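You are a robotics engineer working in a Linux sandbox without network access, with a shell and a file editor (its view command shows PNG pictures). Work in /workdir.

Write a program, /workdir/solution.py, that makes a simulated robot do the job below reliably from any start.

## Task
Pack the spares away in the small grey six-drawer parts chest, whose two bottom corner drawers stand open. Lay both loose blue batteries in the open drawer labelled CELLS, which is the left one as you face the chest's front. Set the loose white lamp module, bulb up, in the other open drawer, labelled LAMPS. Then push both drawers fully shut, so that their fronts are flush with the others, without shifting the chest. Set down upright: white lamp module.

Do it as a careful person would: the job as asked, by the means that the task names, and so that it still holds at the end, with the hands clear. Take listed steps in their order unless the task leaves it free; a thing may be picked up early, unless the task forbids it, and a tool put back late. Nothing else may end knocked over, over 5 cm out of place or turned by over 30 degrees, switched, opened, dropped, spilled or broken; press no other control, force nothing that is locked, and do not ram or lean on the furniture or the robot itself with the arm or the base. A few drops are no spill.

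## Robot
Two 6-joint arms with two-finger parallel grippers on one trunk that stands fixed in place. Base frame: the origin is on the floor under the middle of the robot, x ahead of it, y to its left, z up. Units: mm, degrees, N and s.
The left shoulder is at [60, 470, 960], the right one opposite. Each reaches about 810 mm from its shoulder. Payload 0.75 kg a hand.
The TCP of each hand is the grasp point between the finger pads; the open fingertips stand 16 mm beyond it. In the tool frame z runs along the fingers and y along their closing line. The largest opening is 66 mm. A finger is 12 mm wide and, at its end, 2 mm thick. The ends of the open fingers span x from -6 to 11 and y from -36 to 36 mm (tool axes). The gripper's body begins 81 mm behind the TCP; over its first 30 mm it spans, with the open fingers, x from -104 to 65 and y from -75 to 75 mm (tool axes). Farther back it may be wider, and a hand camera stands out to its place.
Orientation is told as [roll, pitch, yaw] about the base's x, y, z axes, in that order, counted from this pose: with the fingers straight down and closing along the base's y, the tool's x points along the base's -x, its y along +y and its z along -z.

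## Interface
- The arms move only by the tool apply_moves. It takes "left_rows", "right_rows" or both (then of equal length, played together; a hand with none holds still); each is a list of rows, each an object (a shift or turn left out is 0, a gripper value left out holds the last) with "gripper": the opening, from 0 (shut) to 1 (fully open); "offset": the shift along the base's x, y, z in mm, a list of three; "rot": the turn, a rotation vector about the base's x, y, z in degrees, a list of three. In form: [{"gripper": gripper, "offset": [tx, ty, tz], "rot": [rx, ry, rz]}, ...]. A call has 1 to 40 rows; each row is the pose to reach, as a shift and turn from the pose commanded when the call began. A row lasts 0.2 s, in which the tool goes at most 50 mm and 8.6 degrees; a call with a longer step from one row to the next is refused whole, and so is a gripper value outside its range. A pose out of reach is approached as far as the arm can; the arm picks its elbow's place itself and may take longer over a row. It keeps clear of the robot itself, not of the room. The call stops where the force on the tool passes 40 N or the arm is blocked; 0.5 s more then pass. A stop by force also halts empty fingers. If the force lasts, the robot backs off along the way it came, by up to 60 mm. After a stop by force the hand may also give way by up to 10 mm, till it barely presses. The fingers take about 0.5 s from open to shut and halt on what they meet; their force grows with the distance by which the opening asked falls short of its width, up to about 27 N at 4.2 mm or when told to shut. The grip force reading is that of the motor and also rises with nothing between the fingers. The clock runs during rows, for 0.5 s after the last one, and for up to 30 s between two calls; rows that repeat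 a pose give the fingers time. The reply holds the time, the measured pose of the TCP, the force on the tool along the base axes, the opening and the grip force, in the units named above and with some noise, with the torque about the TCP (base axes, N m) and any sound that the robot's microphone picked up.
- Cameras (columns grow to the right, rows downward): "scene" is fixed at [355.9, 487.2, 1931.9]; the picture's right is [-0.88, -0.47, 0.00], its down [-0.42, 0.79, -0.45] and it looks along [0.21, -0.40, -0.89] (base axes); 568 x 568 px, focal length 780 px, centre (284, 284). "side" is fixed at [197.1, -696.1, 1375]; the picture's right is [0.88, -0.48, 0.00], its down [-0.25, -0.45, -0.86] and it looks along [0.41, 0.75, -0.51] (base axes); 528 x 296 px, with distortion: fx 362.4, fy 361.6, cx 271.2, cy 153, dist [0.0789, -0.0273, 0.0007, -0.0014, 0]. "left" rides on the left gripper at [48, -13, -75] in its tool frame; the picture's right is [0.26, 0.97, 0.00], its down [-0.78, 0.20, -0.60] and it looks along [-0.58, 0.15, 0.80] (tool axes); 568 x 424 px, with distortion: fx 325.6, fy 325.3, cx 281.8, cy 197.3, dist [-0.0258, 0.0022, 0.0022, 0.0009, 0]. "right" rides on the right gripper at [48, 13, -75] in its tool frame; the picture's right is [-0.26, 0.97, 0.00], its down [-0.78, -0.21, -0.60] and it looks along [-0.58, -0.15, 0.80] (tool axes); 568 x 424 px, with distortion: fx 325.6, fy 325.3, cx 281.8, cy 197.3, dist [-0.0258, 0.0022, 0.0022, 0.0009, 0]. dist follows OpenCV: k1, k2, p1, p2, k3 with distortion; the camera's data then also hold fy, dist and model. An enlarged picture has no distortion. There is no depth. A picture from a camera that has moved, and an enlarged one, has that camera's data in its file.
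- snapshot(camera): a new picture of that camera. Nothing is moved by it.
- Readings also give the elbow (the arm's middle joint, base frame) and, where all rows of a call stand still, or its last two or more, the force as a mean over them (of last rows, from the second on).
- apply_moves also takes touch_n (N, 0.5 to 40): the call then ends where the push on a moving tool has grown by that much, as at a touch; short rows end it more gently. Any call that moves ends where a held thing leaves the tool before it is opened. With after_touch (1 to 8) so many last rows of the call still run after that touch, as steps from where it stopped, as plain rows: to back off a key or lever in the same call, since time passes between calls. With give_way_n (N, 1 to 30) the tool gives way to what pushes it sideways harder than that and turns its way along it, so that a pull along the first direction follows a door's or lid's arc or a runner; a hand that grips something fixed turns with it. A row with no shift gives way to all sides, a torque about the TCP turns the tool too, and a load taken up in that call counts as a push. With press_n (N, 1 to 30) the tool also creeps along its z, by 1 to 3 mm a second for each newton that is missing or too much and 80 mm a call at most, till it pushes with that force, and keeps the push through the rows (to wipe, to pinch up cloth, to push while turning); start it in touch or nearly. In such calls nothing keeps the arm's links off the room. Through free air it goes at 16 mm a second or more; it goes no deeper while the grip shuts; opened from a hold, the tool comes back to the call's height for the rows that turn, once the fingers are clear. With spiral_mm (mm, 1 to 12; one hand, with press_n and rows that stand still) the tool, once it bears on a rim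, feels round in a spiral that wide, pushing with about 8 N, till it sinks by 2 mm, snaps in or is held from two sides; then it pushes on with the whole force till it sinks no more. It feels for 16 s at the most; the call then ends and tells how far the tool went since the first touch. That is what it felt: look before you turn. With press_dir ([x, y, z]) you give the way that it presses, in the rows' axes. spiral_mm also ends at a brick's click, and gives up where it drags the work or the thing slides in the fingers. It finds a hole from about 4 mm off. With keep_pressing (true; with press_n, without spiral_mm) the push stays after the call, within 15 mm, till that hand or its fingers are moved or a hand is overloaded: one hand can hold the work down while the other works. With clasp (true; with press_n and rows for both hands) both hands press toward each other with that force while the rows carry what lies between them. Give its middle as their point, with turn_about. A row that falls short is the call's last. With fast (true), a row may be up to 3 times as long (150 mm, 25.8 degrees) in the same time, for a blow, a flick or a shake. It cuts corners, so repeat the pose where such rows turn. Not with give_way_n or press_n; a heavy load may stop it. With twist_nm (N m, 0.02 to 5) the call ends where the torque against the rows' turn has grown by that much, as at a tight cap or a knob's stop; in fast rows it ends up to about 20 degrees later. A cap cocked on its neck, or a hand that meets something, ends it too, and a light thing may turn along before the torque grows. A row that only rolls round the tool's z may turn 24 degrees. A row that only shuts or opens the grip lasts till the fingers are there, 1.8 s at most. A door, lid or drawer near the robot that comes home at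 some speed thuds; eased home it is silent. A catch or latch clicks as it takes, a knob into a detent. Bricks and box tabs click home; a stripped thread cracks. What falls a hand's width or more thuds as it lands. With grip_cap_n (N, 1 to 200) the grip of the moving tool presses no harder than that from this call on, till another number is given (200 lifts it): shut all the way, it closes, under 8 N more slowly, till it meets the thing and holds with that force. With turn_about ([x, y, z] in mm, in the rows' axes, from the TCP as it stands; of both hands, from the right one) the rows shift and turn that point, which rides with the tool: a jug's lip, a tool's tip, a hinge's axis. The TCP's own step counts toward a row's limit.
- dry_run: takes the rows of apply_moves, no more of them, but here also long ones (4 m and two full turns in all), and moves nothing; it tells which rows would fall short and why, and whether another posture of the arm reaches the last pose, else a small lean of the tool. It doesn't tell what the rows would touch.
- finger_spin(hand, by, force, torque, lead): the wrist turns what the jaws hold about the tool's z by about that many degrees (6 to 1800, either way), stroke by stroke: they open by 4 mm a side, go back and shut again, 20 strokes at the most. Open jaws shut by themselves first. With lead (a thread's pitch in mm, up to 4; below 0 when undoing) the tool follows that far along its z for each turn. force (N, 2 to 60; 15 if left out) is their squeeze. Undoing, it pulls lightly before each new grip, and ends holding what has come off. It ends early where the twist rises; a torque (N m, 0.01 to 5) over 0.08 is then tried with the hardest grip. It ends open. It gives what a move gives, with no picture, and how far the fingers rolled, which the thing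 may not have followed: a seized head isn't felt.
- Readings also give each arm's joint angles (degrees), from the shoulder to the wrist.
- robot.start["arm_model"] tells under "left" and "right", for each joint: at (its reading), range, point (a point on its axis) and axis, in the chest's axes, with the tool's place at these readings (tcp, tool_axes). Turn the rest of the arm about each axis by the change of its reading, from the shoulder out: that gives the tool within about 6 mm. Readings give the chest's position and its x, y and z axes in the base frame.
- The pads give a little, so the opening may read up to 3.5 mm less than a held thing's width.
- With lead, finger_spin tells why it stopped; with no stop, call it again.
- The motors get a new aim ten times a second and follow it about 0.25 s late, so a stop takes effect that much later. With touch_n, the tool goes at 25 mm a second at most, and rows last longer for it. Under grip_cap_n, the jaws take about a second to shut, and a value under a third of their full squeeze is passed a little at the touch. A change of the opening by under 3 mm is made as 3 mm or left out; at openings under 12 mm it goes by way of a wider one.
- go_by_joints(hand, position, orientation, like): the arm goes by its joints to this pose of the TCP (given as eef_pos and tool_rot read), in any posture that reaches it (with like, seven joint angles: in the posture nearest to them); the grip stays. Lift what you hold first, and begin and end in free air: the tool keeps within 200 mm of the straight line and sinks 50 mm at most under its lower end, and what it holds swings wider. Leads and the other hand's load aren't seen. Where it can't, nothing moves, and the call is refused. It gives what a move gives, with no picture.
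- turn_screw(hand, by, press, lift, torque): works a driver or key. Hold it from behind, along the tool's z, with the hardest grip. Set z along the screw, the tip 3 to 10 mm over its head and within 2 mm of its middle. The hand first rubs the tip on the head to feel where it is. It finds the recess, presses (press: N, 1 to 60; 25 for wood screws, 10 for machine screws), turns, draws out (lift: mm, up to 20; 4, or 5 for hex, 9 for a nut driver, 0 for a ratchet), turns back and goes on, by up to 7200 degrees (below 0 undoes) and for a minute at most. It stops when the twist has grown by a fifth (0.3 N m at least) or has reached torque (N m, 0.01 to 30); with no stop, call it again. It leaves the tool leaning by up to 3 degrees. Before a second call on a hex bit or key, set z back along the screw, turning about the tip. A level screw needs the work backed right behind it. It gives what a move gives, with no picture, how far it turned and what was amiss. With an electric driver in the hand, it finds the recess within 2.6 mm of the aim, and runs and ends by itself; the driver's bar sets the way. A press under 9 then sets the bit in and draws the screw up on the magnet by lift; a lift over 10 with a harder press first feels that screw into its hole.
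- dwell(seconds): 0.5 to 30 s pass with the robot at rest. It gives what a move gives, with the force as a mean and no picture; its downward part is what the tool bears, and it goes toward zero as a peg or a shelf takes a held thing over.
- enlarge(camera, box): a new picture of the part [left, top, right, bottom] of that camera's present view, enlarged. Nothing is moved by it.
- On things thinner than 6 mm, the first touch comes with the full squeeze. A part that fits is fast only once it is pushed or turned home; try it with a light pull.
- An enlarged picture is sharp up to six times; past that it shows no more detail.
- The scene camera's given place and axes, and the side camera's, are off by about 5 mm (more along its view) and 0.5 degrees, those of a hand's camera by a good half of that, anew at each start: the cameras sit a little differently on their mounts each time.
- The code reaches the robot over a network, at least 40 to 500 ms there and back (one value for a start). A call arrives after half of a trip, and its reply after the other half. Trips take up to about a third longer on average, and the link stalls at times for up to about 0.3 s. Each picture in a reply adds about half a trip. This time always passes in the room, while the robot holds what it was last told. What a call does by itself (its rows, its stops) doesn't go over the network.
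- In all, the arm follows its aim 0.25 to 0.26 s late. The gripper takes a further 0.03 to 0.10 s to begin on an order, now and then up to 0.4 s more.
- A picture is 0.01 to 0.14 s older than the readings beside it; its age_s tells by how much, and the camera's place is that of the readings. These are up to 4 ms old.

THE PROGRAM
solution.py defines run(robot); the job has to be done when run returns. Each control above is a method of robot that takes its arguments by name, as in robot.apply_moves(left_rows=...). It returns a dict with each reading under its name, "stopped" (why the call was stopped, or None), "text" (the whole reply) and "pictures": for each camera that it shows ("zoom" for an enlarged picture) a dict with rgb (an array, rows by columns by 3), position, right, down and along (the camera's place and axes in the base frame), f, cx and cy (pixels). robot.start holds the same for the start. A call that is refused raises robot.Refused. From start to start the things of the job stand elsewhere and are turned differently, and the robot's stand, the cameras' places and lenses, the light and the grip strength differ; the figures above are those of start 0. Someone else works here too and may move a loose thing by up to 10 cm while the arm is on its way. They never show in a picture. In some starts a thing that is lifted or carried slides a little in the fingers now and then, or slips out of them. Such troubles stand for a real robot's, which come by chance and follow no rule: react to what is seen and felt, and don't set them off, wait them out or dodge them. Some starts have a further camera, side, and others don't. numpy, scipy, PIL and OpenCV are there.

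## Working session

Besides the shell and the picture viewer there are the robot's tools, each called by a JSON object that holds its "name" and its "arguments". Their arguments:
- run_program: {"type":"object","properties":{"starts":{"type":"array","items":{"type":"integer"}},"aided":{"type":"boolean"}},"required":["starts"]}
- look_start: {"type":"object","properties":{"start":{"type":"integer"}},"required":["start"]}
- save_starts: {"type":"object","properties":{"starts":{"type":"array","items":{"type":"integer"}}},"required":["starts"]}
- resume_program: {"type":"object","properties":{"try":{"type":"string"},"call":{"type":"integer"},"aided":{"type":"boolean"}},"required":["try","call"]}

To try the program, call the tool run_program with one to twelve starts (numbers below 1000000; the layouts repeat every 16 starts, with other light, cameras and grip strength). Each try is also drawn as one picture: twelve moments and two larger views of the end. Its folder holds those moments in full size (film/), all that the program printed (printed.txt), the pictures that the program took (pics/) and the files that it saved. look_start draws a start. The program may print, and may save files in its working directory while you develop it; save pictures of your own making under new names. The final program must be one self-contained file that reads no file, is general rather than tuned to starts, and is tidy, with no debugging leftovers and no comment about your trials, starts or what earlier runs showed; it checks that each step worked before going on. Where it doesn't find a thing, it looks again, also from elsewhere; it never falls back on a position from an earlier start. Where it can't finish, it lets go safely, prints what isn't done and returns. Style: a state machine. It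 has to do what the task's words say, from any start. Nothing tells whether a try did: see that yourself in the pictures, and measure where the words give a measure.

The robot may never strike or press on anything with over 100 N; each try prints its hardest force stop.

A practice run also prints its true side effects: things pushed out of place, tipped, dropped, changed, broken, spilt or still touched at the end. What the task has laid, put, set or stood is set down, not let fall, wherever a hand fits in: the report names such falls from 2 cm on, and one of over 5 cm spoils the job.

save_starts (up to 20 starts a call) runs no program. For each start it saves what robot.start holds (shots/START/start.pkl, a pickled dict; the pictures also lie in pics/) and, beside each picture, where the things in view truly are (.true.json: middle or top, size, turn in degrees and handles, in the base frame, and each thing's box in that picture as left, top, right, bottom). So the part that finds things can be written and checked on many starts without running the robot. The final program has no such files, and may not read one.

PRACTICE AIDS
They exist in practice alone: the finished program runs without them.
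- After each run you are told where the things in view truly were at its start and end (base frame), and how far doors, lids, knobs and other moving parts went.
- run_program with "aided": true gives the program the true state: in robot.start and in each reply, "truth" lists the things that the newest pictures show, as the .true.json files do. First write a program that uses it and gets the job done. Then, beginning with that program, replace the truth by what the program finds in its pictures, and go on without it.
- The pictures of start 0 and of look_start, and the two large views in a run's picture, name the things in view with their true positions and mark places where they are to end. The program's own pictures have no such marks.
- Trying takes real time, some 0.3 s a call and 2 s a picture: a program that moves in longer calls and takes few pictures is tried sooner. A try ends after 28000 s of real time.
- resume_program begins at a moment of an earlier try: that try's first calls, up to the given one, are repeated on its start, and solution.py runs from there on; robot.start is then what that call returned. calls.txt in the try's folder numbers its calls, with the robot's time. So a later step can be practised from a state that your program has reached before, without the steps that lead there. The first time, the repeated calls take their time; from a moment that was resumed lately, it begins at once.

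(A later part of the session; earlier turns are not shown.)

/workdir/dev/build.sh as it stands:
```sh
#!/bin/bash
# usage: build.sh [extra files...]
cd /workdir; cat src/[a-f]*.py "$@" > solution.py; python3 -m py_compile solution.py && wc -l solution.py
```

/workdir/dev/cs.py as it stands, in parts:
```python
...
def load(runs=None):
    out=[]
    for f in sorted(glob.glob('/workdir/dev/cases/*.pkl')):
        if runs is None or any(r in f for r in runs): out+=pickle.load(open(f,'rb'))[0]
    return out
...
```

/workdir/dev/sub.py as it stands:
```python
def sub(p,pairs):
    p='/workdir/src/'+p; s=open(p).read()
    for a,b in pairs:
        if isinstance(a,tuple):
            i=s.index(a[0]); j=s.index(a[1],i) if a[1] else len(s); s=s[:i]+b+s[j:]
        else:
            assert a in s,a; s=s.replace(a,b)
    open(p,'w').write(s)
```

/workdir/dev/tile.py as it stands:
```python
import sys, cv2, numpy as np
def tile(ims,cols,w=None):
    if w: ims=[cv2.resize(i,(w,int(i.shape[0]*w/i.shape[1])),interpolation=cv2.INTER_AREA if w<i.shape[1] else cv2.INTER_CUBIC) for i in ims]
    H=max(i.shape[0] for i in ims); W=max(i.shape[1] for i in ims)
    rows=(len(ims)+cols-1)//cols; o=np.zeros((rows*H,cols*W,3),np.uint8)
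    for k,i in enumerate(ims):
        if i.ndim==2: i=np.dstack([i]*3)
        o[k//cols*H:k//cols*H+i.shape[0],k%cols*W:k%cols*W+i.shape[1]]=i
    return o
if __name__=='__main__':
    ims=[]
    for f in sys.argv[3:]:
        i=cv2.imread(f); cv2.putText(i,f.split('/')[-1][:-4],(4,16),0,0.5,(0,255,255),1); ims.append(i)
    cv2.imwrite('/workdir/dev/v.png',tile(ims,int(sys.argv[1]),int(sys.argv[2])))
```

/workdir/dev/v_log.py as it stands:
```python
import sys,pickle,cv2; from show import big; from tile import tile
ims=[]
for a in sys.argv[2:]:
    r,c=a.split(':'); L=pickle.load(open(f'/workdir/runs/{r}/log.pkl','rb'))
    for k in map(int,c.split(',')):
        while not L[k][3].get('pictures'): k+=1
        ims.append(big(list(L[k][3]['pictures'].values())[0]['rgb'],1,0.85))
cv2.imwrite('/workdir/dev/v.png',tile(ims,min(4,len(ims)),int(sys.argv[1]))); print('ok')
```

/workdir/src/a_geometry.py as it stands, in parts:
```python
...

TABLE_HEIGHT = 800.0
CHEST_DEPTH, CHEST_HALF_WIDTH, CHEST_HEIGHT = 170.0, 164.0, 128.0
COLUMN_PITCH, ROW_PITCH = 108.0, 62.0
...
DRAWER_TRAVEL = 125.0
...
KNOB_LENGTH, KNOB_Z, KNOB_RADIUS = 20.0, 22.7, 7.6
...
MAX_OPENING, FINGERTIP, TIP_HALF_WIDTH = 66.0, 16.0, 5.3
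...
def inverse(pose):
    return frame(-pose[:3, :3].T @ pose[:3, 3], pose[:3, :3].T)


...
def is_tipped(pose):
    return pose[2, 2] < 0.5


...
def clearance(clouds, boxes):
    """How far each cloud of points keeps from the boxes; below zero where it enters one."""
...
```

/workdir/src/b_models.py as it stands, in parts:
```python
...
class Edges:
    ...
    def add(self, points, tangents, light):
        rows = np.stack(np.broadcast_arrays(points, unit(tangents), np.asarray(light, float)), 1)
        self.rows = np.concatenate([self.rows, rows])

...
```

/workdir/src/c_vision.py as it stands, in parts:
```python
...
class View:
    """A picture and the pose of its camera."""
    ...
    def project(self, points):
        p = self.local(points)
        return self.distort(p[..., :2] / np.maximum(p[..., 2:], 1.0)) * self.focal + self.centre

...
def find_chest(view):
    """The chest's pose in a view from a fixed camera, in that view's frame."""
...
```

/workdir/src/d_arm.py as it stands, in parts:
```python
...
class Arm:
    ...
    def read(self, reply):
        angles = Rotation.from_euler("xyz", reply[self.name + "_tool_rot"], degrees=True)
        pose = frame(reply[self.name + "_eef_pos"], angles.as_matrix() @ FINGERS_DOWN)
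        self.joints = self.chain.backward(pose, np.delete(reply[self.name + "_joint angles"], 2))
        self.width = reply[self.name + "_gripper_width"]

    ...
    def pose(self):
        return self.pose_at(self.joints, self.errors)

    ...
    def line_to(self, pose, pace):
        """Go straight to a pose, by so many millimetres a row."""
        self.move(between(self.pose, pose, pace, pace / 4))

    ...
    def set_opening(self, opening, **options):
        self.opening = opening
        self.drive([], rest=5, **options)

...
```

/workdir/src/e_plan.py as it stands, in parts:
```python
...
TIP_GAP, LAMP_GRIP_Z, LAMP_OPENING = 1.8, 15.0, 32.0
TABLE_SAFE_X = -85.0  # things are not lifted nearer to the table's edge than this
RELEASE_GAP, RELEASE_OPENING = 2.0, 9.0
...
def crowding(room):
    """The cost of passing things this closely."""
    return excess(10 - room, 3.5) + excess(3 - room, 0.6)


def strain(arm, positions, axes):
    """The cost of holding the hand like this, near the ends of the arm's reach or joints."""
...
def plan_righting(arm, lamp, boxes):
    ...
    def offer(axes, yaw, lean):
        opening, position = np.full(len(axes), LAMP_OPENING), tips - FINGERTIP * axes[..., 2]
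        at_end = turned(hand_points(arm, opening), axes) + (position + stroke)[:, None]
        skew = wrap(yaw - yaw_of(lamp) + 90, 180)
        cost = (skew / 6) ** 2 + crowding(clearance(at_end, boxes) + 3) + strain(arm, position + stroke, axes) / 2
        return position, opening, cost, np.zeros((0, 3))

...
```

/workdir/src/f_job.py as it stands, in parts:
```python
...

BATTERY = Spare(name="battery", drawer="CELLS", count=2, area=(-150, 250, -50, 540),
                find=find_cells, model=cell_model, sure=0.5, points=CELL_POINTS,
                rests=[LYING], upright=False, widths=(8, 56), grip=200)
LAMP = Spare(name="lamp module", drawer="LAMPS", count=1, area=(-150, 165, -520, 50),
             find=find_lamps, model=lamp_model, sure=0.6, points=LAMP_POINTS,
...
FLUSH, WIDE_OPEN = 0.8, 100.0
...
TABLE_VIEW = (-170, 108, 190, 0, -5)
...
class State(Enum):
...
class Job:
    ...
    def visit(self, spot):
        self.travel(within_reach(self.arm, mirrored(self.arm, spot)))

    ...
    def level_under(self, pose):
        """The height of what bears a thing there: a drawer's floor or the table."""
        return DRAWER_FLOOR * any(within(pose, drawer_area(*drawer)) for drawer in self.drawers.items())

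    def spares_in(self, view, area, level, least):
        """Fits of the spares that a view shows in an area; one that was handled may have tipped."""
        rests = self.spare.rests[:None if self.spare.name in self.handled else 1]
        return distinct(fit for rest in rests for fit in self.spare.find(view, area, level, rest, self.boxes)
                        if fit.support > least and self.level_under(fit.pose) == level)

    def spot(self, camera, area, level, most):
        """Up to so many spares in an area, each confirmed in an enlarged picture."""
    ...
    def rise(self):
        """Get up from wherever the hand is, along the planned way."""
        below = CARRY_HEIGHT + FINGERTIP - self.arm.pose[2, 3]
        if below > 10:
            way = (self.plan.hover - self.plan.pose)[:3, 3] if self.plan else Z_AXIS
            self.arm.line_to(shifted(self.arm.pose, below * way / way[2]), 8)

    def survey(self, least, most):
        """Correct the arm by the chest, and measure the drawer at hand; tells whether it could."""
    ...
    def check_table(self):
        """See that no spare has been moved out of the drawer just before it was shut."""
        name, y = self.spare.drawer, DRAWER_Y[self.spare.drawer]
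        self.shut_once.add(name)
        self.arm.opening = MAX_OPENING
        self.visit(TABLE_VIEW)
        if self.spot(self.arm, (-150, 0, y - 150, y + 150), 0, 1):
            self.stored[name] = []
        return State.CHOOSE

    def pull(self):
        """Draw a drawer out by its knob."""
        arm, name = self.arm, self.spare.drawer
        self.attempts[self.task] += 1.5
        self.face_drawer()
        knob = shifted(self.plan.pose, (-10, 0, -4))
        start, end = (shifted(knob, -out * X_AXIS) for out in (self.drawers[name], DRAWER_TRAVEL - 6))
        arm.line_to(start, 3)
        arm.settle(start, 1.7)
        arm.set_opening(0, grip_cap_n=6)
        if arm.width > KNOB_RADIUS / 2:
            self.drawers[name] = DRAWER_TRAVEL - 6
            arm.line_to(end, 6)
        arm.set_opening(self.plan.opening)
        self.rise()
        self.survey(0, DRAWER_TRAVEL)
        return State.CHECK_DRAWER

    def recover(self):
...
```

```bash
cd /workdir; cat src/c_vision.py
```

```text
# ------------------------------------------------------------------ vision

Fit = namedtuple("Fit", "pose support weakest count information")
NO_FIT = Fit(np.eye(4), 0.0, 0.0, 0, np.zeros((6, 6)))


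class View:
    """A picture and the pose of its camera."""

    def __init__(self, picture):
        axes = np.array([picture[k] for k in ("right", "down", "along")], float).T
        self.pose = frame(picture["position"], Rotation.from_matrix(axes).as_matrix())
        self.focal = np.array([picture["f"], picture.get("fy", picture["f"])], float)
        self.centre = np.array([picture["cx"], picture["cy"]], float) - 0.5
        self.lens = np.array(picture.get("dist", np.zeros(5)), float)
        rgb = np.asarray(picture["rgb"], np.float32)
        self.size = np.array(rgb.shape[1::-1])
        self.image = np.log(cv2.GaussianBlur(rgb, (0, 0), 0.7) + 20)
        blueness = cv2.GaussianBlur(rgb[..., 2] - rgb[..., 0], (0, 0), 0.7) / 200
        self.layers = np.dstack([self.image, blueness])
        self.usable = np.zeros(rgb.shape[:2], np.uint8)
        self.usable[3:-3, 3:-3] = 1

    @property
    def eye(self):
        return self.pose[:3, 3]

    def box_round(self, point, radius):
        """The part of the picture, in the picture's own shape, that shows a ball."""
        half = np.clip(radius * self.scale(point) / self.size[1], 1 / 12, 1 / 2) * self.size
        middle = np.clip(self.project(point), half, self.size - half)
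        return [int(v) for v in np.r_[middle - half, middle + half]]

    def local(self, points):
        return (np.asarray(points, float) - self.eye) @ self.pose[:3, :3]

    def distort(self, xy):
        k1, k2, p1, p2, k3 = self.lens
        x, y = xy[..., 0], xy[..., 1]
        r = np.minimum(x * x + y * y, 3.0)
        gain = 1 + r * (k1 + r * (k2 + r * k3))
        return np.stack([x * gain + 2 * p1 * x * y + p2 * (r + 2 * x * x),
                         y * gain + p1 * (r + 2 * y * y) + 2 * p2 * x * y], -1)

    def project(self, points):
        p = self.local(points)
        return self.distort(p[..., :2] / np.maximum(p[..., 2:], 1.0)) * self.focal + self.centre

    def on_level(self, pixels, z):
        """Where the pixels' rays meet the height z."""
        seen = (np.asarray(pixels, float) - self.centre) / self.focal
        xy = seen.copy()
        for _ in range(5):
            xy += seen - self.distort(xy)
        rays = np.concatenate([xy, np.ones_like(xy[..., :1])], -1) @ self.pose[:3, :3].T
        return self.eye + rays * (z - self.eye[2]) / np.minimum(rays[..., 2:], -1e-3)

    def rested(self, pose, level, rests):
        """The pose, resting on this level in one of these ways, that looks most like the given one."""
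        rest = max(rests, key=lambda rest: rest[2, :3] @ pose[2, :3])
        x, y, _ = self.on_level(self.project(pose[:3, 3]), level + rest[2, 3])
        return flat(x, y, level, yaw_of(pose)) @ rest

    def shows(self, pixels):
        cell = np.clip(np.rint(pixels), 0, self.size - 1).astype(int)
        return self.usable[cell[..., 1], cell[..., 0]] > 0

    def scale(self, point):
        """Pixels per millimetre at a point."""
        return self.focal[0] / max(self.local(point)[2], 20.0)

    def block(self, points):
        """Leave out what lies behind the hull of these points."""
        points = points[self.local(points)[:, 2] > 5]
        hull = cv2.convexHull(np.clip(self.project(points), -9000, 9000).astype(np.int32))
        cv2.fillConvexPoly(self.usable, hull, 0)
        cv2.polylines(self.usable, [hull], True, 0, 9)

    def edge_offsets(self, pixels, normals, polarity, reach):
        """Offset along each normal to the likeliest edge within reach, and its weight."""
        pitch = max(0.5, reach / 16)
        steps = np.arange(-np.ceil(reach / pitch) - 3, np.ceil(reach / pitch) + 4) * pitch
        line = pixels[:, None] + steps[:, None] * normals[:, None]
        along = (normals[:, ::-1] * (1, -1))[:, None]
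        profile = sum(cv2.remap(self.layers, (line + k * along).astype(np.float32), None,
                                cv2.INTER_LINEAR, borderMode=cv2.BORDER_REPLICATE)
                      for k in (-1.6, 0, 1.6)) / 3
        slope = profile[:, 2:] - profile[:, :-2]
        colours, kind, sign = slope[..., :3], np.abs(polarity)[:, None], np.sign(polarity)[:, None]
        slope = np.select([kind == 0, kind == BLUER],
                          [np.sqrt((colours ** 2).mean(2)), sign * slope[..., 3]], sign * colours.mean(2))
        before, here, after = slope[:, :-2], slope[:, 1:-1], slope[:, 2:]
        steps = steps[2:-2]
        merit = np.where((here >= before) & (here > after) & (here > 0.012),
                         here / (np.abs(here) + 0.04) * np.exp(-(steps / reach) ** 2), 0)
        pick = np.arange(len(pixels)), merit.argmax(1)
        a, b, c = before[pick], here[pick], after[pick]
        offsets = steps[pick[1]] + 0.5 * pitch * (a - c) / np.minimum(a - 2 * b + c, -1e-6)
        found = merit[pick] > 0
        return np.where(found, offsets, 0), np.where(found, b ** 2 / (b ** 2 + 0.02 ** 2), 0)


def doubled_angle(directions):
    x, y = directions.T
    return np.stack([x * x - y * y, 2 * x * y], 1)


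def likeness(directions):
    """How nearly parallel each two of these directions are, from 0 to 1."""
    return (directions @ directions.T) ** 4


def project_edges(view, model, pose, blockers=()):
    """The model's edge points that the view shows, with pixels, normals and polarity."""
    rows = model(carry(inverse(pose), view.eye))
    points = carry(pose, rows[:, 0])
    pixels = view.project(points)
    tangent, light = (view.project(points + 0.1 * rows[:, k] @ pose[:3, :3].T) - pixels
                      for k in (1, 2))
    normals = unit(tangent)[:, ::-1] * (1, -1)
    polarity = np.sign(np.round((light * normals).sum(1), 6)) * np.rint(np.linalg.norm(rows[:, 2], axis=1))
    keep = view.shows(pixels) & (view.local(points)[:, 2] > 15) & ~hidden(points, view.eye, blockers)
    return points[keep], pixels[keep], normals[keep], polarity[keep]


def edge_support(view, model, pose, blockers=()):
    """The share of the model's visible edge points that lie on edges of the picture.

    Also gives that share among the edges of the worst direction, and the points' number.
    """
    points, pixels, normals, polarity = project_edges(view, model, pose, blockers)
    if len(points) < 10:
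        return 0.0, 0.0, 0
    slack = np.clip(0.45 * view.scale(points.mean(0)), 0.9, 3.0)
    offsets, weights = view.edge_offsets(pixels, normals, polarity, 2 * slack)
    met, alike = weights * np.exp(-(offsets / slack) ** 4), likeness(normals)
    return met.mean(), (alike @ met / alike.sum(1)).min(), len(points)


def fit_edges(view, model, guess, spread, reach, pivot=None, blockers=()):
    """Move the model from its guessed pose onto the picture's edges.

    spread is the guess's uncertainty in shift and turn (about the pivot), reach how many
    pixels away the edges may lie at first.
    """
    pivot = guess[:3, 3] if pivot is None else pivot
    prior = np.diag(np.asarray(spread, float) ** -2.0)
    step, information = np.zeros(6), np.zeros((6, 6))
    for radius in np.geomspace(max(reach, 2.5), 2.0, 7):
        placed = motion(step, pivot)
        points, pixels, normals, polarity = project_edges(view, model, placed @ guess, blockers)
        if len(points) < 10:
            return NO_FIT._replace(pose=guess)
        offsets, weights = view.edge_offsets(pixels, normals, polarity, radius)
        targets = pixels + offsets[:, None] * normals
        points = carry(inverse(placed), points)
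        noise = radius / 3
        for _ in range(3):
            moved = carry(motion(step, pivot), points)
            error = ((targets - view.project(moved)) * normals).sum(1)
            p = view.local(moved)
            inward = -(normals * p[:, :2]).sum(1) / p[:, 2]
            pull = (np.c_[normals, inward] * view.focal[0] / p[:, 2:]) @ view.pose[:3, :3].T
            slope = np.c_[pull, np.radians(np.cross(moved - pivot - step[:3], pull))]
            trust = weights / (1 + (error / noise) ** 2) / noise ** 2 * min(1, 40 / len(points))
            information = slope.T @ (trust[:, None] * slope)
            step += np.linalg.solve(information + prior, slope.T @ (trust * error) - prior @ step)
    pose = motion(step, pivot) @ guess
    return Fit(pose, *edge_support(view, model, pose, blockers), information)


def edge_field(image, blur):
    """Edge strength from 0 to 1 with twice the edge's angle, as two channels."""
    gx, gy = (cv2.Sobel(image, cv2.CV_32F, *d, scale=1 / 8) for d in ((1, 0), (0, 1)))
    xx, yy, xy = (gx * gx).mean(2), (gy * gy).mean(2), (gx * gy).mean(2)
    doubled = np.dstack([xx - yy, 2 * xy]) / (xx + yy + 0.025 ** 2)[..., None]
    return cv2.GaussianBlur(doubled, (0, 0), blur)


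def match(view, strength, clouds, normals):
    """How well each cloud of edge points, with these normals, lies on the view's edge field."""
    if not len(normals):
        return np.zeros(len(clouds))
    seen = cv2.remap(strength, view.project(clouds).astype(np.float32), None, cv2.INTER_LINEAR)
    return (seen * doubled_angle(normals)).sum((1, 2))


def peaks(scores, count, apart):
    """Indices of the highest scores, no two of them near each other in the last two axes."""
    scores, found = scores.copy(), []
    for _ in range(count):
        index = np.unravel_index(scores.argmax(), scores.shape)
        found.append(index)
        scores[(...,) + tuple(slice(max(0, i - apart), i + apart + 1) for i in index[-2:])] = -np.inf
    return found


def sweep(view, model, rest, area, level, yaws, cell, count, blockers=()):
    """The poses within the area (x0, x1, y0, y1) where the model, resting so, matches best.

    The picture is laid out on level planes at several heights, and matched with the edges
    near each. Edges of a rare direction count more.
    """
    rim = int(np.linalg.norm(model(1e4 * Z_AXIS)[:, 0], axis=1).max() / cell) + 5
    xs, ys = (np.arange(a - rim * cell, b + rim * cell, cell) for a, b in (area[:2], area[2:]))
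    ground = np.dstack([*np.meshgrid(xs, ys), np.full((len(ys), len(xs)), level)])
    shown = view.shows(view.project(ground))
    if not shown.any():
        return []
    middle = ground[shown].mean(0)
    sight = (view.eye - middle) / (view.eye - middle)[2]
    image = cv2.GaussianBlur(view.image, (0, 0), max(0.1, 0.4 * (cell * view.scale(middle) - 1)))

    @cache
    def field(height):
        points = ground + height * Z_AXIS
        pixels = view.project(points)
        free = ~hidden(points[::4, ::4].reshape(-1, 3), view.eye, blockers)
        free = np.kron(free.reshape(points[::4, ::4].shape[:2]), np.ones((4, 4), bool))
        usable = view.shows(pixels) & free[:len(ys), :len(xs)]
        plan = cv2.remap(image, pixels.astype(np.float32), None, cv2.INTER_LINEAR,
                         borderMode=cv2.BORDER_REPLICATE)
        return cv2.split(edge_field(plan, 0.9) * usable[..., None])

    scores = np.zeros((len(yaws), len(ys), len(xs)), np.float32)
    for score, yaw in zip(scores, yaws):
        pose = flat(*middle, yaw) @ rest
        rows = model(carry(inverse(pose), view.eye))
        points, tangents = carry(pose, rows[:, 0]) - middle, rows[:, 1] @ pose[:3, :3].T
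        heights = 4 * cell * np.round(points[:, 2] / (4 * cell))
        spots = np.rint((points - np.outer(points[:, 2] - heights, sight))[:, :2] / cell).astype(int) + rim
        spots = np.clip(spots, 0, 2 * rim)
        tangents = unit(tangents - np.outer(tangents[:, 2], sight))[:, :2]
        votes = -doubled_angle(tangents) / likeness(tangents).sum(1, keepdims=True) ** 0.75
        for height in np.unique(heights):
            kernel, layer = np.zeros((2 * rim + 1, 2 * rim + 1, 2), np.float32), heights == height
            if layer.mean() > 0.05:
                np.add.at(kernel, (spots[layer, 1], spots[layer, 0]), votes[layer])
                score += sum(cv2.filter2D(channel, -1, part)
                             for channel, part in zip(field(height), cv2.split(kernel)))
    return [flat(xs[i + rim], ys[j + rim], level, yaws[k]) @ rest
            for k, j, i in peaks(scores[:, rim:-rim, rim:-rim], count, 8)]

def nudges(view, model, poses, shifts, count, blockers):
    """The best matches among the poses, each moved by every shift of a grid."""
    strength, scores = edge_field(view.image, 0.7 * view.scale(poses[0][:3, 3])), []
    for pose in poses:
        points, _, normals, _ = project_edges(view, model, pose, blockers)
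        scores.append(match(view, strength, points + shifts.reshape(-1, 1, 3), normals))
    scores = np.reshape(scores, (len(poses), *shifts.shape[:2]))
    return [shifted(poses[k], shifts[i, j]) for k, i, j in peaks(scores, count, 1)]


def swings(view, model, span, count):
    """Turns of the model about the camera, up to span degrees, at which it matches best."""
    points, _, normals, _ = project_edges(view, model, np.eye(4))
    if len(points) < 10:
        return []
    strength = edge_field(view.image, 2.5) * view.usable[..., None]
    pans, rolls = np.arange(-span, span + 0.1, 0.6), np.arange(-span, span + 0.1, 1.5)
    turns = np.stack(np.meshgrid(rolls, pans, pans, indexing="ij")[::-1], -1) @ view.pose[:3, :3].T
    skip = max(1, len(points) // 250)
    rays, scores = points[::skip] - view.eye, []
    for sheet in turns:
        clouds = rays @ turn(sheet.reshape(-1, 3)).transpose(0, 2, 1) + view.eye
        scores.append(match(view, strength, clouds, normals[::skip]).reshape(sheet.shape[:2]))
    return [motion(np.r_[0, 0, 0, turns[index]], view.eye)
            for index in peaks(np.array(scores), count, 1)]


def blue_spots(view, level, blockers=()):
    """Rough level poses of the blue patches in a view, and of the halves of large ones."""
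    blueness = view.image[..., 2] - view.image[..., 0]
    blueness -= np.median(blueness)
    mask = ((blueness > 0.4) & (view.usable > 0)).astype(np.uint8)
    size = int(np.clip(4 * view.scale(view.on_level(view.size / 2, level)), 3, 15))
    joined = cv2.morphologyEx(mask, cv2.MORPH_CLOSE, np.ones((size, size), np.uint8))
    count, labels = cv2.connectedComponents(joined)
    poses = []
    for label in range(1, count):
        rows, columns = np.nonzero(labels == label)
        if len(rows) < 12 or blueness[rows, columns].max() < 0.6:
            continue
        points = view.on_level(np.c_[columns, rows], level)
        axes = np.linalg.eigh(np.cov(points[:, :2].T))[1]
        spread = (points - points.mean(0))[:, :2] @ axes
        width, length = np.sqrt(12) * spread.std(0)
        if width < 3.5 or not 10 < length < 110:
            continue
        parts = [points]
        for k in np.nonzero([width > 21, length > 50 or width > 21])[0]:
            parts += [points[spread[:, k] > 0], points[spread[:, k] <= 0]]
        for part in parts:
            x, y = np.linalg.eigh(np.cov(part[:, :2].T))[1][:, 1]
            poses.append(flat(*part.mean(0), np.degrees(np.arctan2(y, x))))
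    return [pose for pose in poses if not hidden(pose[None, :3, 3], view.eye, blockers)[0]]


def best(fits):
    """The fit with the most evidence for it, less half of that against it."""
    return max(fits, key=lambda fit: (fit.support - 1 / 3) * fit.count, default=NO_FIT)


def find_chest(view):
    """The chest's pose in a view from a fixed camera, in that view's frame."""
    model = chest_model({name: DRAWER_TRAVEL - 5 for name in DRAWER_Y})
    guesses = sweep(view, model, UPRIGHT, (450, 850, -300, 300), TABLE_HEIGHT,
                    np.arange(-30, 31, 2.0), 2.5, 4)
    spread = (20, 20, 20, 0.5, 0.5, 3)
    rough = best(fit_edges(view, model, guess, spread, reach) for guess in guesses for reach in (3, 7))
    return fit_edges(view, model, rough.pose, spread, 2.5)


def find_drawer(view, name, outs):
    """How far a corner drawer stands out, from among about these amounts, and the support."""
    def merit(out):
        support, _, count = edge_support(view, drawer_model(name, out), np.eye(4))
        return support * min(1, count / 40)
    out = max(outs, key=merit)
    fit = fit_edges(view, drawer_model(name, out), np.eye(4), (3, 0.2, 0.2, 0.02, 0.02, 0.02), 3,
                    pivot=np.array([-out, DRAWER_Y[name], KNOB_Z]))
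    return out - fit.pose[0, 3], fit.support * min(1, fit.count / 40)


def both_ways(pose, middle):
    """A pose, and the same turned end for end about a point on its x axis."""
    return pose, pose @ flat(2 * middle, 0, 0, 180)


def find_cells(view, area, level, rest, blockers):
    """Fits of the batteries that lie on this level within the area."""
    fits, middle = [], (CELL_BLUE_END - CELL_HALF_LENGTH) / 2
    for spot in blue_spots(view, level + rest[2, 3], blockers):
        if not within(spot, area, 15):
            continue
        scale = view.scale(spot[:3, 3])
        sleeve = best(fit_edges(view, sleeve_model, spot @ flat(0, 0, 0, yaw) @ frame(-middle * X_AXIS),
                                (8, 8, 0.5, 0.5, 0.5, 15), 5 * scale, spot[:3, 3], blockers)
                      for yaw in (0, -20, 20))
        fit = best(fit_edges(view, cell_model, pose, (3, 3, 1.5, 0.5, 0.5, 4), scale, blockers=blockers)
                   for pose in both_ways(sleeve.pose, middle))
        fits.append(fit._replace(support=max(fit.support, sleeve.support) * min(1, sleeve.count / 55)))
    return fits


def find_lamps(view, area, level, rest, blockers):
    """Fits of what looks most like the lamp module, resting so on this level within the area."""
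    fits, steps = [], np.arange(-6, 6.1, 1.2)
    shifts = steps[:, None, None] * X_AXIS + steps[:, None] * Y_AXIS
    yaws = np.arange(0, 360 if is_tipped(rest) else 180, 6.0)
    for guess in sweep(view, lamp_model, rest, area, level, yaws, 1.5, 4, blockers):
        scale, pivot = view.scale(guess[:3, 3]), guess[:3, 3]
        swung = [motion(np.array([0, 0, 0, 0, 0, yaw]), pivot) @ guess for yaw in range(-8, 9, 2)]
        fit = best(fit_edges(view, lamp_model, pose, (3, 3, 3, 1.5, 1.5, 3), 1.5 * scale, pivot, blockers)
                   for pose in nudges(view, lamp_model, swung, shifts, 3, blockers))
        fit = fit_edges(view, lamp_model, fit.pose, (3, 3, 2, 1, 1, 3), scale, pivot, blockers)
        fits.append(fit._replace(support=min(fit.support, fit.weakest + 0.15) * min(1, fit.count / 110)))
    return fits


def find_held(view, model, guess, opening):
    """The fit of a thing that may have slid or swung between the fingers, in the tool frame."""
    scale, fingers, pivot = view.scale(guess[:3, 3]), finger_boxes(opening), 12 * Z_AXIS
    slides, spread = np.arange(-10, 10.1, 1.25), (3, 1.5, 3, 3, 6, 4)
    shifts = slides[:, None, None] * X_AXIS + slides[:, None] * Z_AXIS
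    swung = [motion(np.array([0, 0, 0, 0, dip, 0]), pivot) @ guess for dip in range(-36, 37, 3)]
    fit = best(fit_edges(view, model, pose, spread, reach * scale, pivot, fingers)
               for pose in [guess] + nudges(view, model, swung, shifts, 6, fingers) for reach in (1, 3))
    return fit_edges(view, model, fit.pose, spread, scale, pivot, fingers)


def within(pose, area, margin=0.0):
    x, y = pose[:2, 3]
    return area[0] - margin <= x <= area[1] + margin and area[2] - margin <= y <= area[3] + margin


def area_round(pose, radius):
    x, y = pose[:2, 3]
    return x - radius, x + radius, y - radius, y + radius


def apart(a, b):
    return np.linalg.norm(a[:2, 3] - b[:2, 3])


def distinct(fits):
    """The fits by falling support, without those that overlap a better one."""
    kept = []
    for fit in sorted(fits, key=lambda fit: -fit.support):
        if all(np.linalg.norm(carry(fit.pose, CORE)[:, None, :2] - carry(other.pose, CORE)[:, :2],
                              axis=2).min() > 10 for other in kept):
            kept.append(fit)
    return kept
```

```bash
cd /workdir/dev; python3 v_log.py 330 016_start1:170,172 016_start9:149,150; cat ../src/b_models.py | sed -n 95,162p
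```

```text
ok
    for angle in np.radians((-limb, limb)):
        outward = np.cos(angle) * up + np.sin(angle) * side
        rim = CELL_RADIUS * outward
        edges.line(rim + start, rim + border, -BLUER * outward, density=0.7)
        edges.line(rim + border, rim + end, density=0.7)
    for centre, blue_side in ((start, 1), (border, -1), (end, 0)):
        first = len(edges.rows)
        edges.arc(centre, up, side, CELL_RADIUS, (-0.85 * limb, 0.85 * limb))
        edges.rows[first:, 2] = BLUER * blue_side * X_AXIS
    if abs(eye[0]) > CELL_HALF_LENGTH + 0.3 * np.hypot(eye[1], eye[2]):
        edges.arc(np.sign(eye[0]) * end, up, side, CELL_RADIUS, (limb, 360 - limb))
    return edges.rows


def sleeve_model(eye):
    """The outline of a battery's blue part."""
    rows = cell_model(eye)
    return rows[rows[:, 2].any(1)]


def plate_outline(z):
    a, b, cut = PLATE_HALF_LENGTH, PLATE_HALF_WIDTH, PLATE_CHAMFER
    half = [(a, cut - b), (a, b - cut), (a - cut, b), (cut - a, b)]
    return np.array([(x, y, z) for x, y in half] + [(-x, -y, z) for x, y in half])


PLATE_BOXES = [box((-x, x), (-y, y), (PLATE_BOTTOM, PLATE_TOP)) for x, y, _ in plate_outline(0)[1:3]]


def lamp_model(eye):
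    """The lamp module about the point midway between its two feet."""
    edges = Edges(1.5)
    sight = unit(eye - BULB_Z * Z_AXIS)
    side = unit(np.cross(Z_AXIS, sight + 1e-6 * X_AXIS))
    steep = abs(sight[2]) > 0.85
    for z in (PLATE_TOP, PLATE_BOTTOM) if sight[2] < 0.35 else (PLATE_TOP,):
        corners = plate_outline(z)
        for a, b in zip(corners, np.roll(corners, -1, 0)):
            edges.line(a, b, density=0.6 if np.linalg.norm(b - a) > 20 else 1.2)
    for s in (-1, 1):
        if sight[2] > 0.2:
            for x, light in ((21.3, -1), (21.8, 1)):
                edges.line((s * x, -7.5, 7.4), (s * x, 7.5, 7.4), s * light * X_AXIS, density=0.7)
        if abs(sight[2]) > 0.2:
            edges.arc(np.array([s * STUD_X, 0, 7.45 if sight[2] > 0 else 0]), X_AXIS, Y_AXIS, STUD_RADIUS)
    if not steep:
        for radius, z in ((COLLAR_RADIUS, 11.5), (SOCKET_RADIUS, SOCKET_BOTTOM)):
            edges.arc(z * Z_AXIS, np.cross(side, Z_AXIS), side, radius, (-85, 85))
    edges.rows = edges.seen_from(eye, [box((-4, 4), (-4, 4), (PLATE_TOP, BULB_Z + 5))])
    edges.arc(BULB_Z * Z_AXIS, np.cross(sight, side), side, BULB_RADIUS, (0, 360) if steep else (-110, 110))
    if not steep:
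        for rim in (SOCKET_RADIUS * side, -SOCKET_RADIUS * side):
            edges.line(rim + SOCKET_BOTTOM * Z_AXIS, rim + SOCKET_TOP * Z_AXIS)
    return edges.seen_from(eye, PLATE_BOXES)


def fingers_model(opening):
    """The outlines of the fingers' ends as their own camera sees them, in the tool frame."""
    edges = Edges(0.8)
    for side in (-1, 1):
        tip, mirror = np.array([0, side * opening / 2, FINGERTIP]), np.array([1, side, 1])
        for a, b, light, density in (((-5.1, 0, 0), (5.1, 0, 0), Z_AXIS, 2),
                                     ((-5.1, 0, 0), (-16, 3, -30), -X_AXIS, 1),
                                     ((5.1, 1.25, 0), (6.4, 5.7, -8), Y_AXIS, 1)):
            edges.line(tip + mirror * a, tip + mirror * b, mirror * light, density)
    return lambda eye: edges.rows
```

View /workdir/dev/v.png

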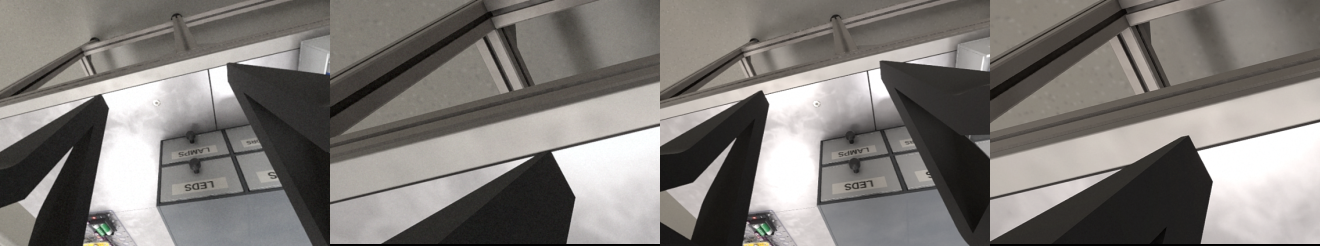

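```bash
cd /workdir/dev; cat > t_edge.py <<'E'
import pickle,sys,numpy as np,cv2
src=''.join(open(f'/workdir/src/{f}').read() for f in ('a_geometry.py','b_models.py','c_vision.py'))
exec(src)
from tile import tile
ims=[]
for r in ('016_start1','016_start9','016_start2'):
    L=pickle.load(open(f'/workdir/runs/{r}/log.pkl','rb'))
    k=[i for i,l in enumerate(L) if l[1]=='find_chest' and l[0]=='snapshot'][0]
    p=L[k][3]['pictures']['scene']; v=View(p); fit=find_chest(v); v.pose=inverse(fit.pose)@v.pose
    xs=np.arange(260,-240,-1.0); ys=np.arange(600,-600,-1.0)
    g=np.dstack([*np.meshgrid(xs,ys,indexing='ij'),np.zeros((len(xs),len(ys)))])
    im=cv2.remap(np.asarray(p['rgb'])[...,::-1].copy(),v.project(g).astype(np.float32),None,cv2.INTER_LINEAR)
    for x in (-100,-150,-200): im[int(260-x),::6]=(0,0,255)
    ims.append(im[250:])
cv2.imwrite('v.png',np.vstack(ims))
E
python3 t_edge.py; grep -h "at the start" ../runs/*/printed.txt | head -1; python3 - <<'E'
import pickle,glob,json,numpy as np
xs=[]
for f in sorted(glob.glob('/workdir/shots/*/pics/*scene*.true.json'))[:40]:
    T=json.load(open(f)); T=T if isinstance(T,list) else T.get('things',T)
    try:
        d=[t for t in T if t['name']=='cells drawer'][0]
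        for t in T:
            if t['name'] in('battery','lamp module'): xs.append((t['name'][0],round(t['centre'][0]-d['centre'][0]-40),round(t['centre'][1]-d['centre'][1]+108)))
    except Exception as e: pass
for n in 'bl':
    a=np.array([x[1:] for x in xs if x[0]==n]); print(n,a.min(0),a.max(0),len(a))
E
```

```text
b [-115  186] [126 379] 32
l [-103 -366] [  47 -195] 16
```

View /workdir/dev/v.png

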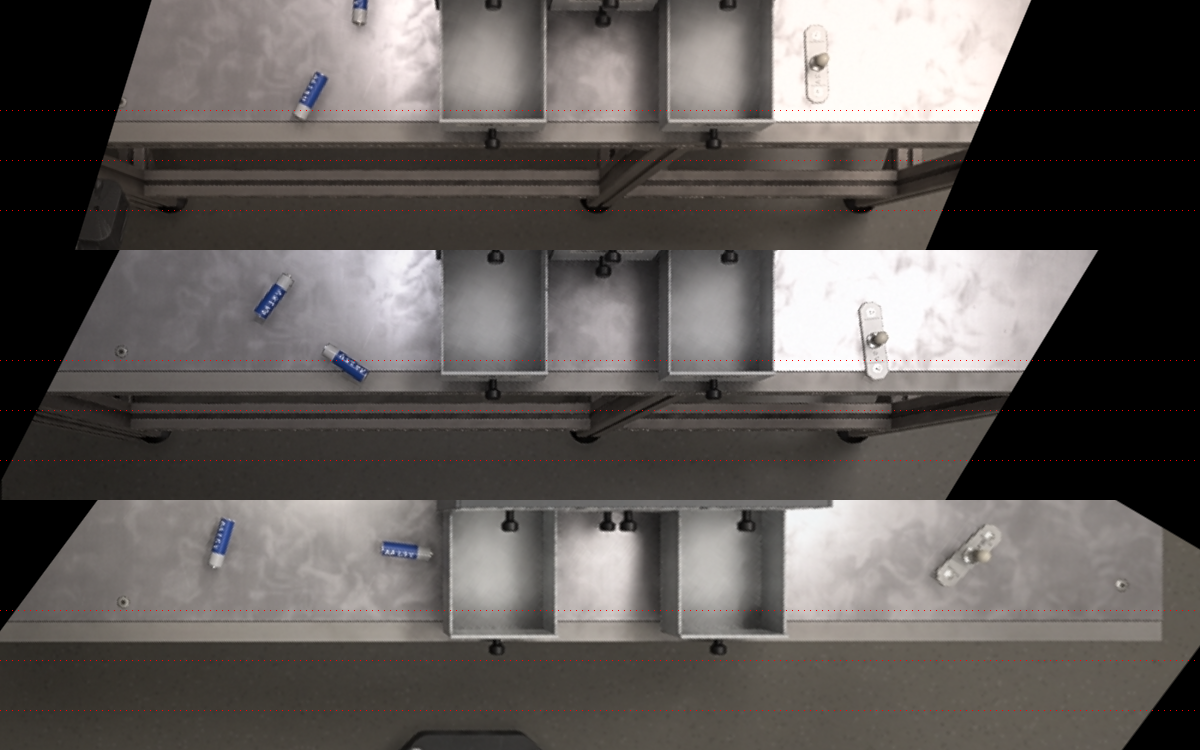

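```bash
cd /workdir/dev; python3 - <<'E'
from sub import sub
sub('a_geometry.py',[("TABLE_HEIGHT = 800.0\n","TABLE_HEIGHT, TABLE_EDGE_X, TABLE_TRIM = 800.0, -130.0, 22.0\n")])
sub('e_plan.py',[("TABLE_SAFE_X = -85.0  #","TABLE_SAFE_X = TABLE_EDGE_X + 45  #"),
("""        cost = (skew / 6) ** 2 + crowding(clearance(at_end, boxes) + 3) + strain(arm, position + stroke, axes) / 2
""","""        cost = ((skew / 6) ** 2 + crowding(clearance(at_end, boxes) + 3)
                + strain(arm, position + stroke, axes) / 2)
""")])
sub('c_vision.py',[("count, 8)]\n\ndef nudges","count, 8)]\n\n\ndef nudges")])
sub('f_job.py',[
("area=(-150, 250, -50, 540)","area=(TABLE_EDGE_X, 250, -50, 540)"),
("area=(-150, 165, -520, 50)","area=(TABLE_EDGE_X, 165, -520, 50)"),
("""        \"\"\"Fits of the spares that a view shows in an area; one that was handled may have tipped.\"\"\"
""","""        \"\"\"Fits of the spares that a view shows in an area.

        One that was handled may have tipped; the trim along the table's edge looks like that too.
        \"\"\"
"""),
("""                        if fit.support > least and self.level_under(fit.pose) == level)
""","""                        if fit.support > least and self.level_under(fit.pose) == level
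                        and fit.pose[0, 3] > TABLE_EDGE_X + TABLE_TRIM * is_tipped(rest))
"""),
("""        self.shut_once.add(name)
        self.arm.opening = MAX_OPENING
        self.visit(TABLE_VIEW)
        if self.spot(self.arm, (-150, 0, y - 150, y + 150), 0, 1):
""","""        self.shut_once.add(name)
        self.handled.discard(self.spare.name)
        self.arm.opening = MAX_OPENING
        self.visit(TABLE_VIEW)
        if self.spot(self.arm, (TABLE_EDGE_X, 0, y - 150, y + 150), 0, 1):
"""),
("""        arm.set_opening(0, grip_cap_n=6)
        if arm.width > KNOB_RADIUS / 2:
            self.drawers[name] = DRAWER_TRAVEL - 6
            arm.line_to(end, 6)
        arm.set_opening(self.plan.opening)
        self.rise()
        self.survey(0, DRAWER_TRAVEL)
        return State.CHECK_DRAWER
""","""        arm.set_opening(0, grip_cap_n=10)
        if arm.width > KNOB_RADIUS / 2:
            self.drawers[name] = DRAWER_TRAVEL - 6
            with suppress(Blocked):
                arm.line_to(end, 6)
        arm.set_opening(self.plan.opening)
        self.rise()
        self.survey(0, DRAWER_TRAVEL)
        return State.CHECK_DRAWER if self.drawers[name] > WIDE_OPEN else State.CHOOSE
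"""),
])
E
cd ..; python3 - <<'E'
import pickle
L=pickle.load(open('runs/016_start9/log.pkl','rb'))
for i,(n,tag,k,o) in enumerate(L[184:191]):
    if 'left_eef_pos' in o: print(184+i,n,tag,o['left_eef_pos'],o['left_tool_rot'],o['left_ft_force'],o['left_gripper_width'],o['left_gripper_force'],o.get('stopped'))
L=pickle.load(open('runs/016_start1/log.pkl','rb'))
for i,(n,tag,k,o) in enumerate(L[205:211]):
    if 'left_eef_pos' in o: print(205+i,n,tag,o['left_eef_pos'],o['left_tool_rot'],o['left_ft_force'],o['left_gripper_width'],o['left_gripper_force'],o.get('stopped'))
E
grep -v fits runs/016_start9/trace.txt | grep -E 'held|SLIP|^\[' | cut -c1-130 | head -70
```

```text
185 apply_moves pull [623.9, 61.9, 839.2] [1.7, -50.3, -17.4] [-17.4, 15.5, 3.7] 40.0 0.1 None
186 apply_moves pull [624.2, 60.5, 836.3] [2.0, -50.5, -17.8] [-13.7, 12.5, 6.5] 40.0 0.0 None
187 apply_moves pull [625.7, 61.0, 836.4] [1.6, -50.7, -17.1] [-6.2, 5.8, 5.6] 15.8 5.6 None
188 apply_moves pull [601.8, 59.6, 834.2] [1.1, -50.1, -16.9] [-7.5, 8.6, 0.8] 0.0 26.0 stopped in row 6 (left hand): the held thing left the tool; the commanded pose is now the measured one
189 dwell recover [602.6, 59.8, 835.1] [1.5, -50.4, -17.1] [-2.5, 2.6, 0.4] 0.0 25.4 None
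190 apply_moves recover [601.9, 59.7, 834.6] [1.1, -50.2, -16.8] [-6.7, 7.1, 0.7] 10.0 0.1 None
206 apply_moves pull [582.7, 111.7, 837.9] [-3.6, -41.5, 5.6] [-15.0, 12.6, 3.9] 39.8 0.0 None
207 apply_moves pull [583.3, 111.3, 835.6] [-3.8, -41.6, 5.8] [-11.3, 9.7, 4.8] 39.8 0.0 None
208 apply_moves pull [585.2, 111.3, 835.5] [-4.4, -41.8, 6.6] [0.0, -1.1, 4.9] 15.8 8.2 None
209 apply_moves pull [465.7, 111.2, 836.7] [-4.2, -42.1, 6.2] [10.9, -14.6, -6.4] 15.8 8.2 None
210 apply_moves pull [465.4, 111.3, 836.9] [-4.2, -42.1, 6.2] [6.6, -7.1, -6.8] 39.8 0.2 None
[0 0s] PARK start
[4 9s] FIND_CHEST start
[5 9s] CHOOSE 
[5 9s] CALIBRATE battery
[15 38s] CHOOSE 
[15 38s] FIND battery
[18 38s] AIM battery
[20 47s] GRIP battery
[26 61s] CARRY battery
   held slid 1.3 (-0.2 -0.0 13.8) (-0.82 0.00 0.57) w 12.9  est-true (-3.1 1.3 1.0) yaw 0 tilt 2
=== SLIP over drawer
[30 70s] RECOVER battery
[33 76s] CHECK_DRAWER battery
[39 84s] CHOOSE 
[39 84s] FIND battery
[41 84s] AIM battery
[43 91s] GRIP battery
=== SLIP lift
[51 110s] RECOVER battery
[54 115s] CHECK_DRAWER battery
[63 129s] CHOOSE 
[63 129s] FIND battery
[65 129s] AIM battery
[67 137s] GRIP battery
[73 151s] CARRY battery
   held slid 2.0 (1.3 -0.0 11.1) (-0.86 0.02 0.51) w 12.9  est-true (-2.0 0.6 0.5) yaw 1 tilt 1
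[75 156s] SET_DOWN battery
   held slid 0.2 (1.4 0.0 11.1) (-0.86 0.02 0.51) w 12.9  est-true (-1.3 1.0 0.6) yaw 0 tilt 18
[81 171s] CHECK_DRAWER battery
[89 180s] CHOOSE 
[90 186s] CALIBRATE lamp module
[100 209s] CHOOSE 
[100 209s] FIND lamp module
[102 209s] AIM lamp module
[104 217s] GRIP lamp module
[110 234s] CARRY lamp module
   held slid 1.8 (7.2 -0.0 29.0) (-0.90 -0.26 0.36) w 10.9  est-true (-0.2 0.1 1.1) yaw 180 tilt 0
=== SLIP over drawer
[114 244s] RECOVER lamp module
[117 249s] CHECK_DRAWER lamp module
[120 252s] AIM lamp module
[122 260s] GRIP lamp module
[128 278s] CARRY lamp module
   held slid 5.0 (8.4 -0.3 27.2) (-0.91 0.18 0.37) w 15.0  est-true (0.6 -0.2 0.2) yaw -179 tilt 0
[130 282s] SET_DOWN lamp module
   held slid 0.3 (8.4 -0.2 27.3) (-0.91 0.17 0.37) w 15.0  est-true (0.4 0.0 0.0) yaw 180 tilt 1
[136 296s] CHECK_DRAWER lamp module
[139 298s] CHOOSE 
[139 298s] PUSH LAMPS
[147 323s] CHECK_TABLE LAMPS
[150 328s] CHOOSE 
[150 328s] PULL lamp module
[160 360s] CHECK_DRAWER lamp module
[163 364s] CHOOSE 
[163 364s] PUSH LAMPS
[171 390s] CHOOSE 
[172 395s] PUSH CELLS
[180 416s] CHECK_TABLE CELLS
[182 422s] CHOOSE 
[182 422s] PULL battery
   EXC Blocked('stopped in row 6 (left hand): the held thing left the tool; the commanded pose is now the measured one')
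[188 440s] RECOVER battery
[192 449s] CHOOSE 
[192 449s] FIND battery
[216 475s] CHECK_DRAWER battery
[222 497s] CHOOSE 
[222 497s] PUSH CELLS
[230 520s] CHOOSE 
[230 520s] FINISH CELLS
```

```bash
cd /workdir; sed -n '/SLIP over drawer/,/CALIBRATE lamp/p' runs/016_start9/trace.txt | head -75 | cut -c1-170
```

```text
=== SLIP over drawer
   width 27.0
   width 0.0
[30 70s] RECOVER battery
   width 10.0
[33 76s] CHECK_DRAWER battery
      fits [0.43]
      fits [0.45]
   spot left []
      fits [0.67]
      fits [0.85]
   spot left ['(-79 102 15) est-true (-0.6 -0.7 0.1) yaw -0 tilt 18']
   grasp  c36.4 tip(-79 102 14) ang(-0 30 -4) d572 o31 target (-79 102 15) -10
[39 84s] CHOOSE 
[39 84s] FIND battery
      fits [0.9, 0.89]
      fits [0.74]
   spot scene ['(-38 326 7) est-true (-0.6 1.6 0.0) yaw -0 tilt 0']
[41 84s] AIM battery
   grasp  c0.1 tip(-36 325 5) ang(-38 32 -0) d487 o27 target (-38 326 7) -37
      fits [0.85]
   sight True (-38.6 324.9 7.1) -37  est-true (-1.6 0.9 0.1) yaw -0 tilt 0
[43 91s] GRIP battery
      fits [0.89]
   sight True (-38.3 324.2 6.5) -37  est-true (-1.3 0.2 -0.5) yaw -0 tilt 0
   miss (0.4 0.8 0.0)
   width 12.9
   back (0.1 1.2 -1.9)
=== SLIP lift
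   width 27.0
   width 0.0
[51 110s] RECOVER battery
   width 10.0
[54 115s] CHECK_DRAWER battery
      fits [0.4]
      fits [0.46]
   spot left []
      fits [0.7]
      fits [0.84]
   spot left ['(-79 103 15) est-true (-0.6 -0.4 0.1) yaw -0 tilt 18']
      fits [0.43]
      fits [0.33]
   spot left []
[63 129s] CHOOSE 
[63 129s] FIND battery
      fits [0.89, 0.9]
      fits [0.77]
   spot scene ['(-73 354 7) est-true (-0.6 1.8 0.0) yaw -0 tilt 3']
[65 129s] AIM battery
   grasp  c0.7 tip(-71 352 5) ang(-40 29 -1) d456 o28 target (-73 354 7) -38
      fits [0.92]
   sight True (-72.5 352.0 5.2) -38  est-true (-0.5 0.0 -1.8) yaw -0 tilt 3
[67 137s] GRIP battery
      fits [0.87]
   sight True (-73.4 352.4 6.6) -38  est-true (-1.4 0.4 -0.4) yaw -0 tilt 3
   miss (0.1 0.5 -0.9)
   width 12.9
   back (-1.6 0.9 -3.0)
[73 151s] CARRY battery
      fits [0.75]
   held slid 2.0 (1.3 -0.0 11.1) (-0.86 0.02 0.51) w 12.9  est-true (-2.0 0.6 0.5) yaw 1 tilt 1
   dest True c8.2 tip(-36 79 17) ang(-15 39 -17) d567 o22
[75 156s] SET_DOWN battery
   survey False 120.1 [120.0]
      fits [0.82]
   held slid 0.2 (1.4 0.0 11.1) (-0.86 0.02 0.51) w 12.9  est-true (-1.3 1.0 0.6) yaw 0 tilt 18
   miss (-0.4 0.7 -0.7)
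   width 21.9
   back (2.4 2.2 1.6)
[81 171s] CHECK_DRAWER battery
      fits [0.65, 0.7]
      fits [0.45, 0.71]
      fits [0.46, 0.71]
   spot left ['(-41 82 15) est-true (-0.7 0.9 0.1) yaw 0 tilt 23']
      fits [0.69, 0.7]
```

```bash
cd /workdir; dev/build.sh dev/rec.py
```

```text
1887 solution.py
```

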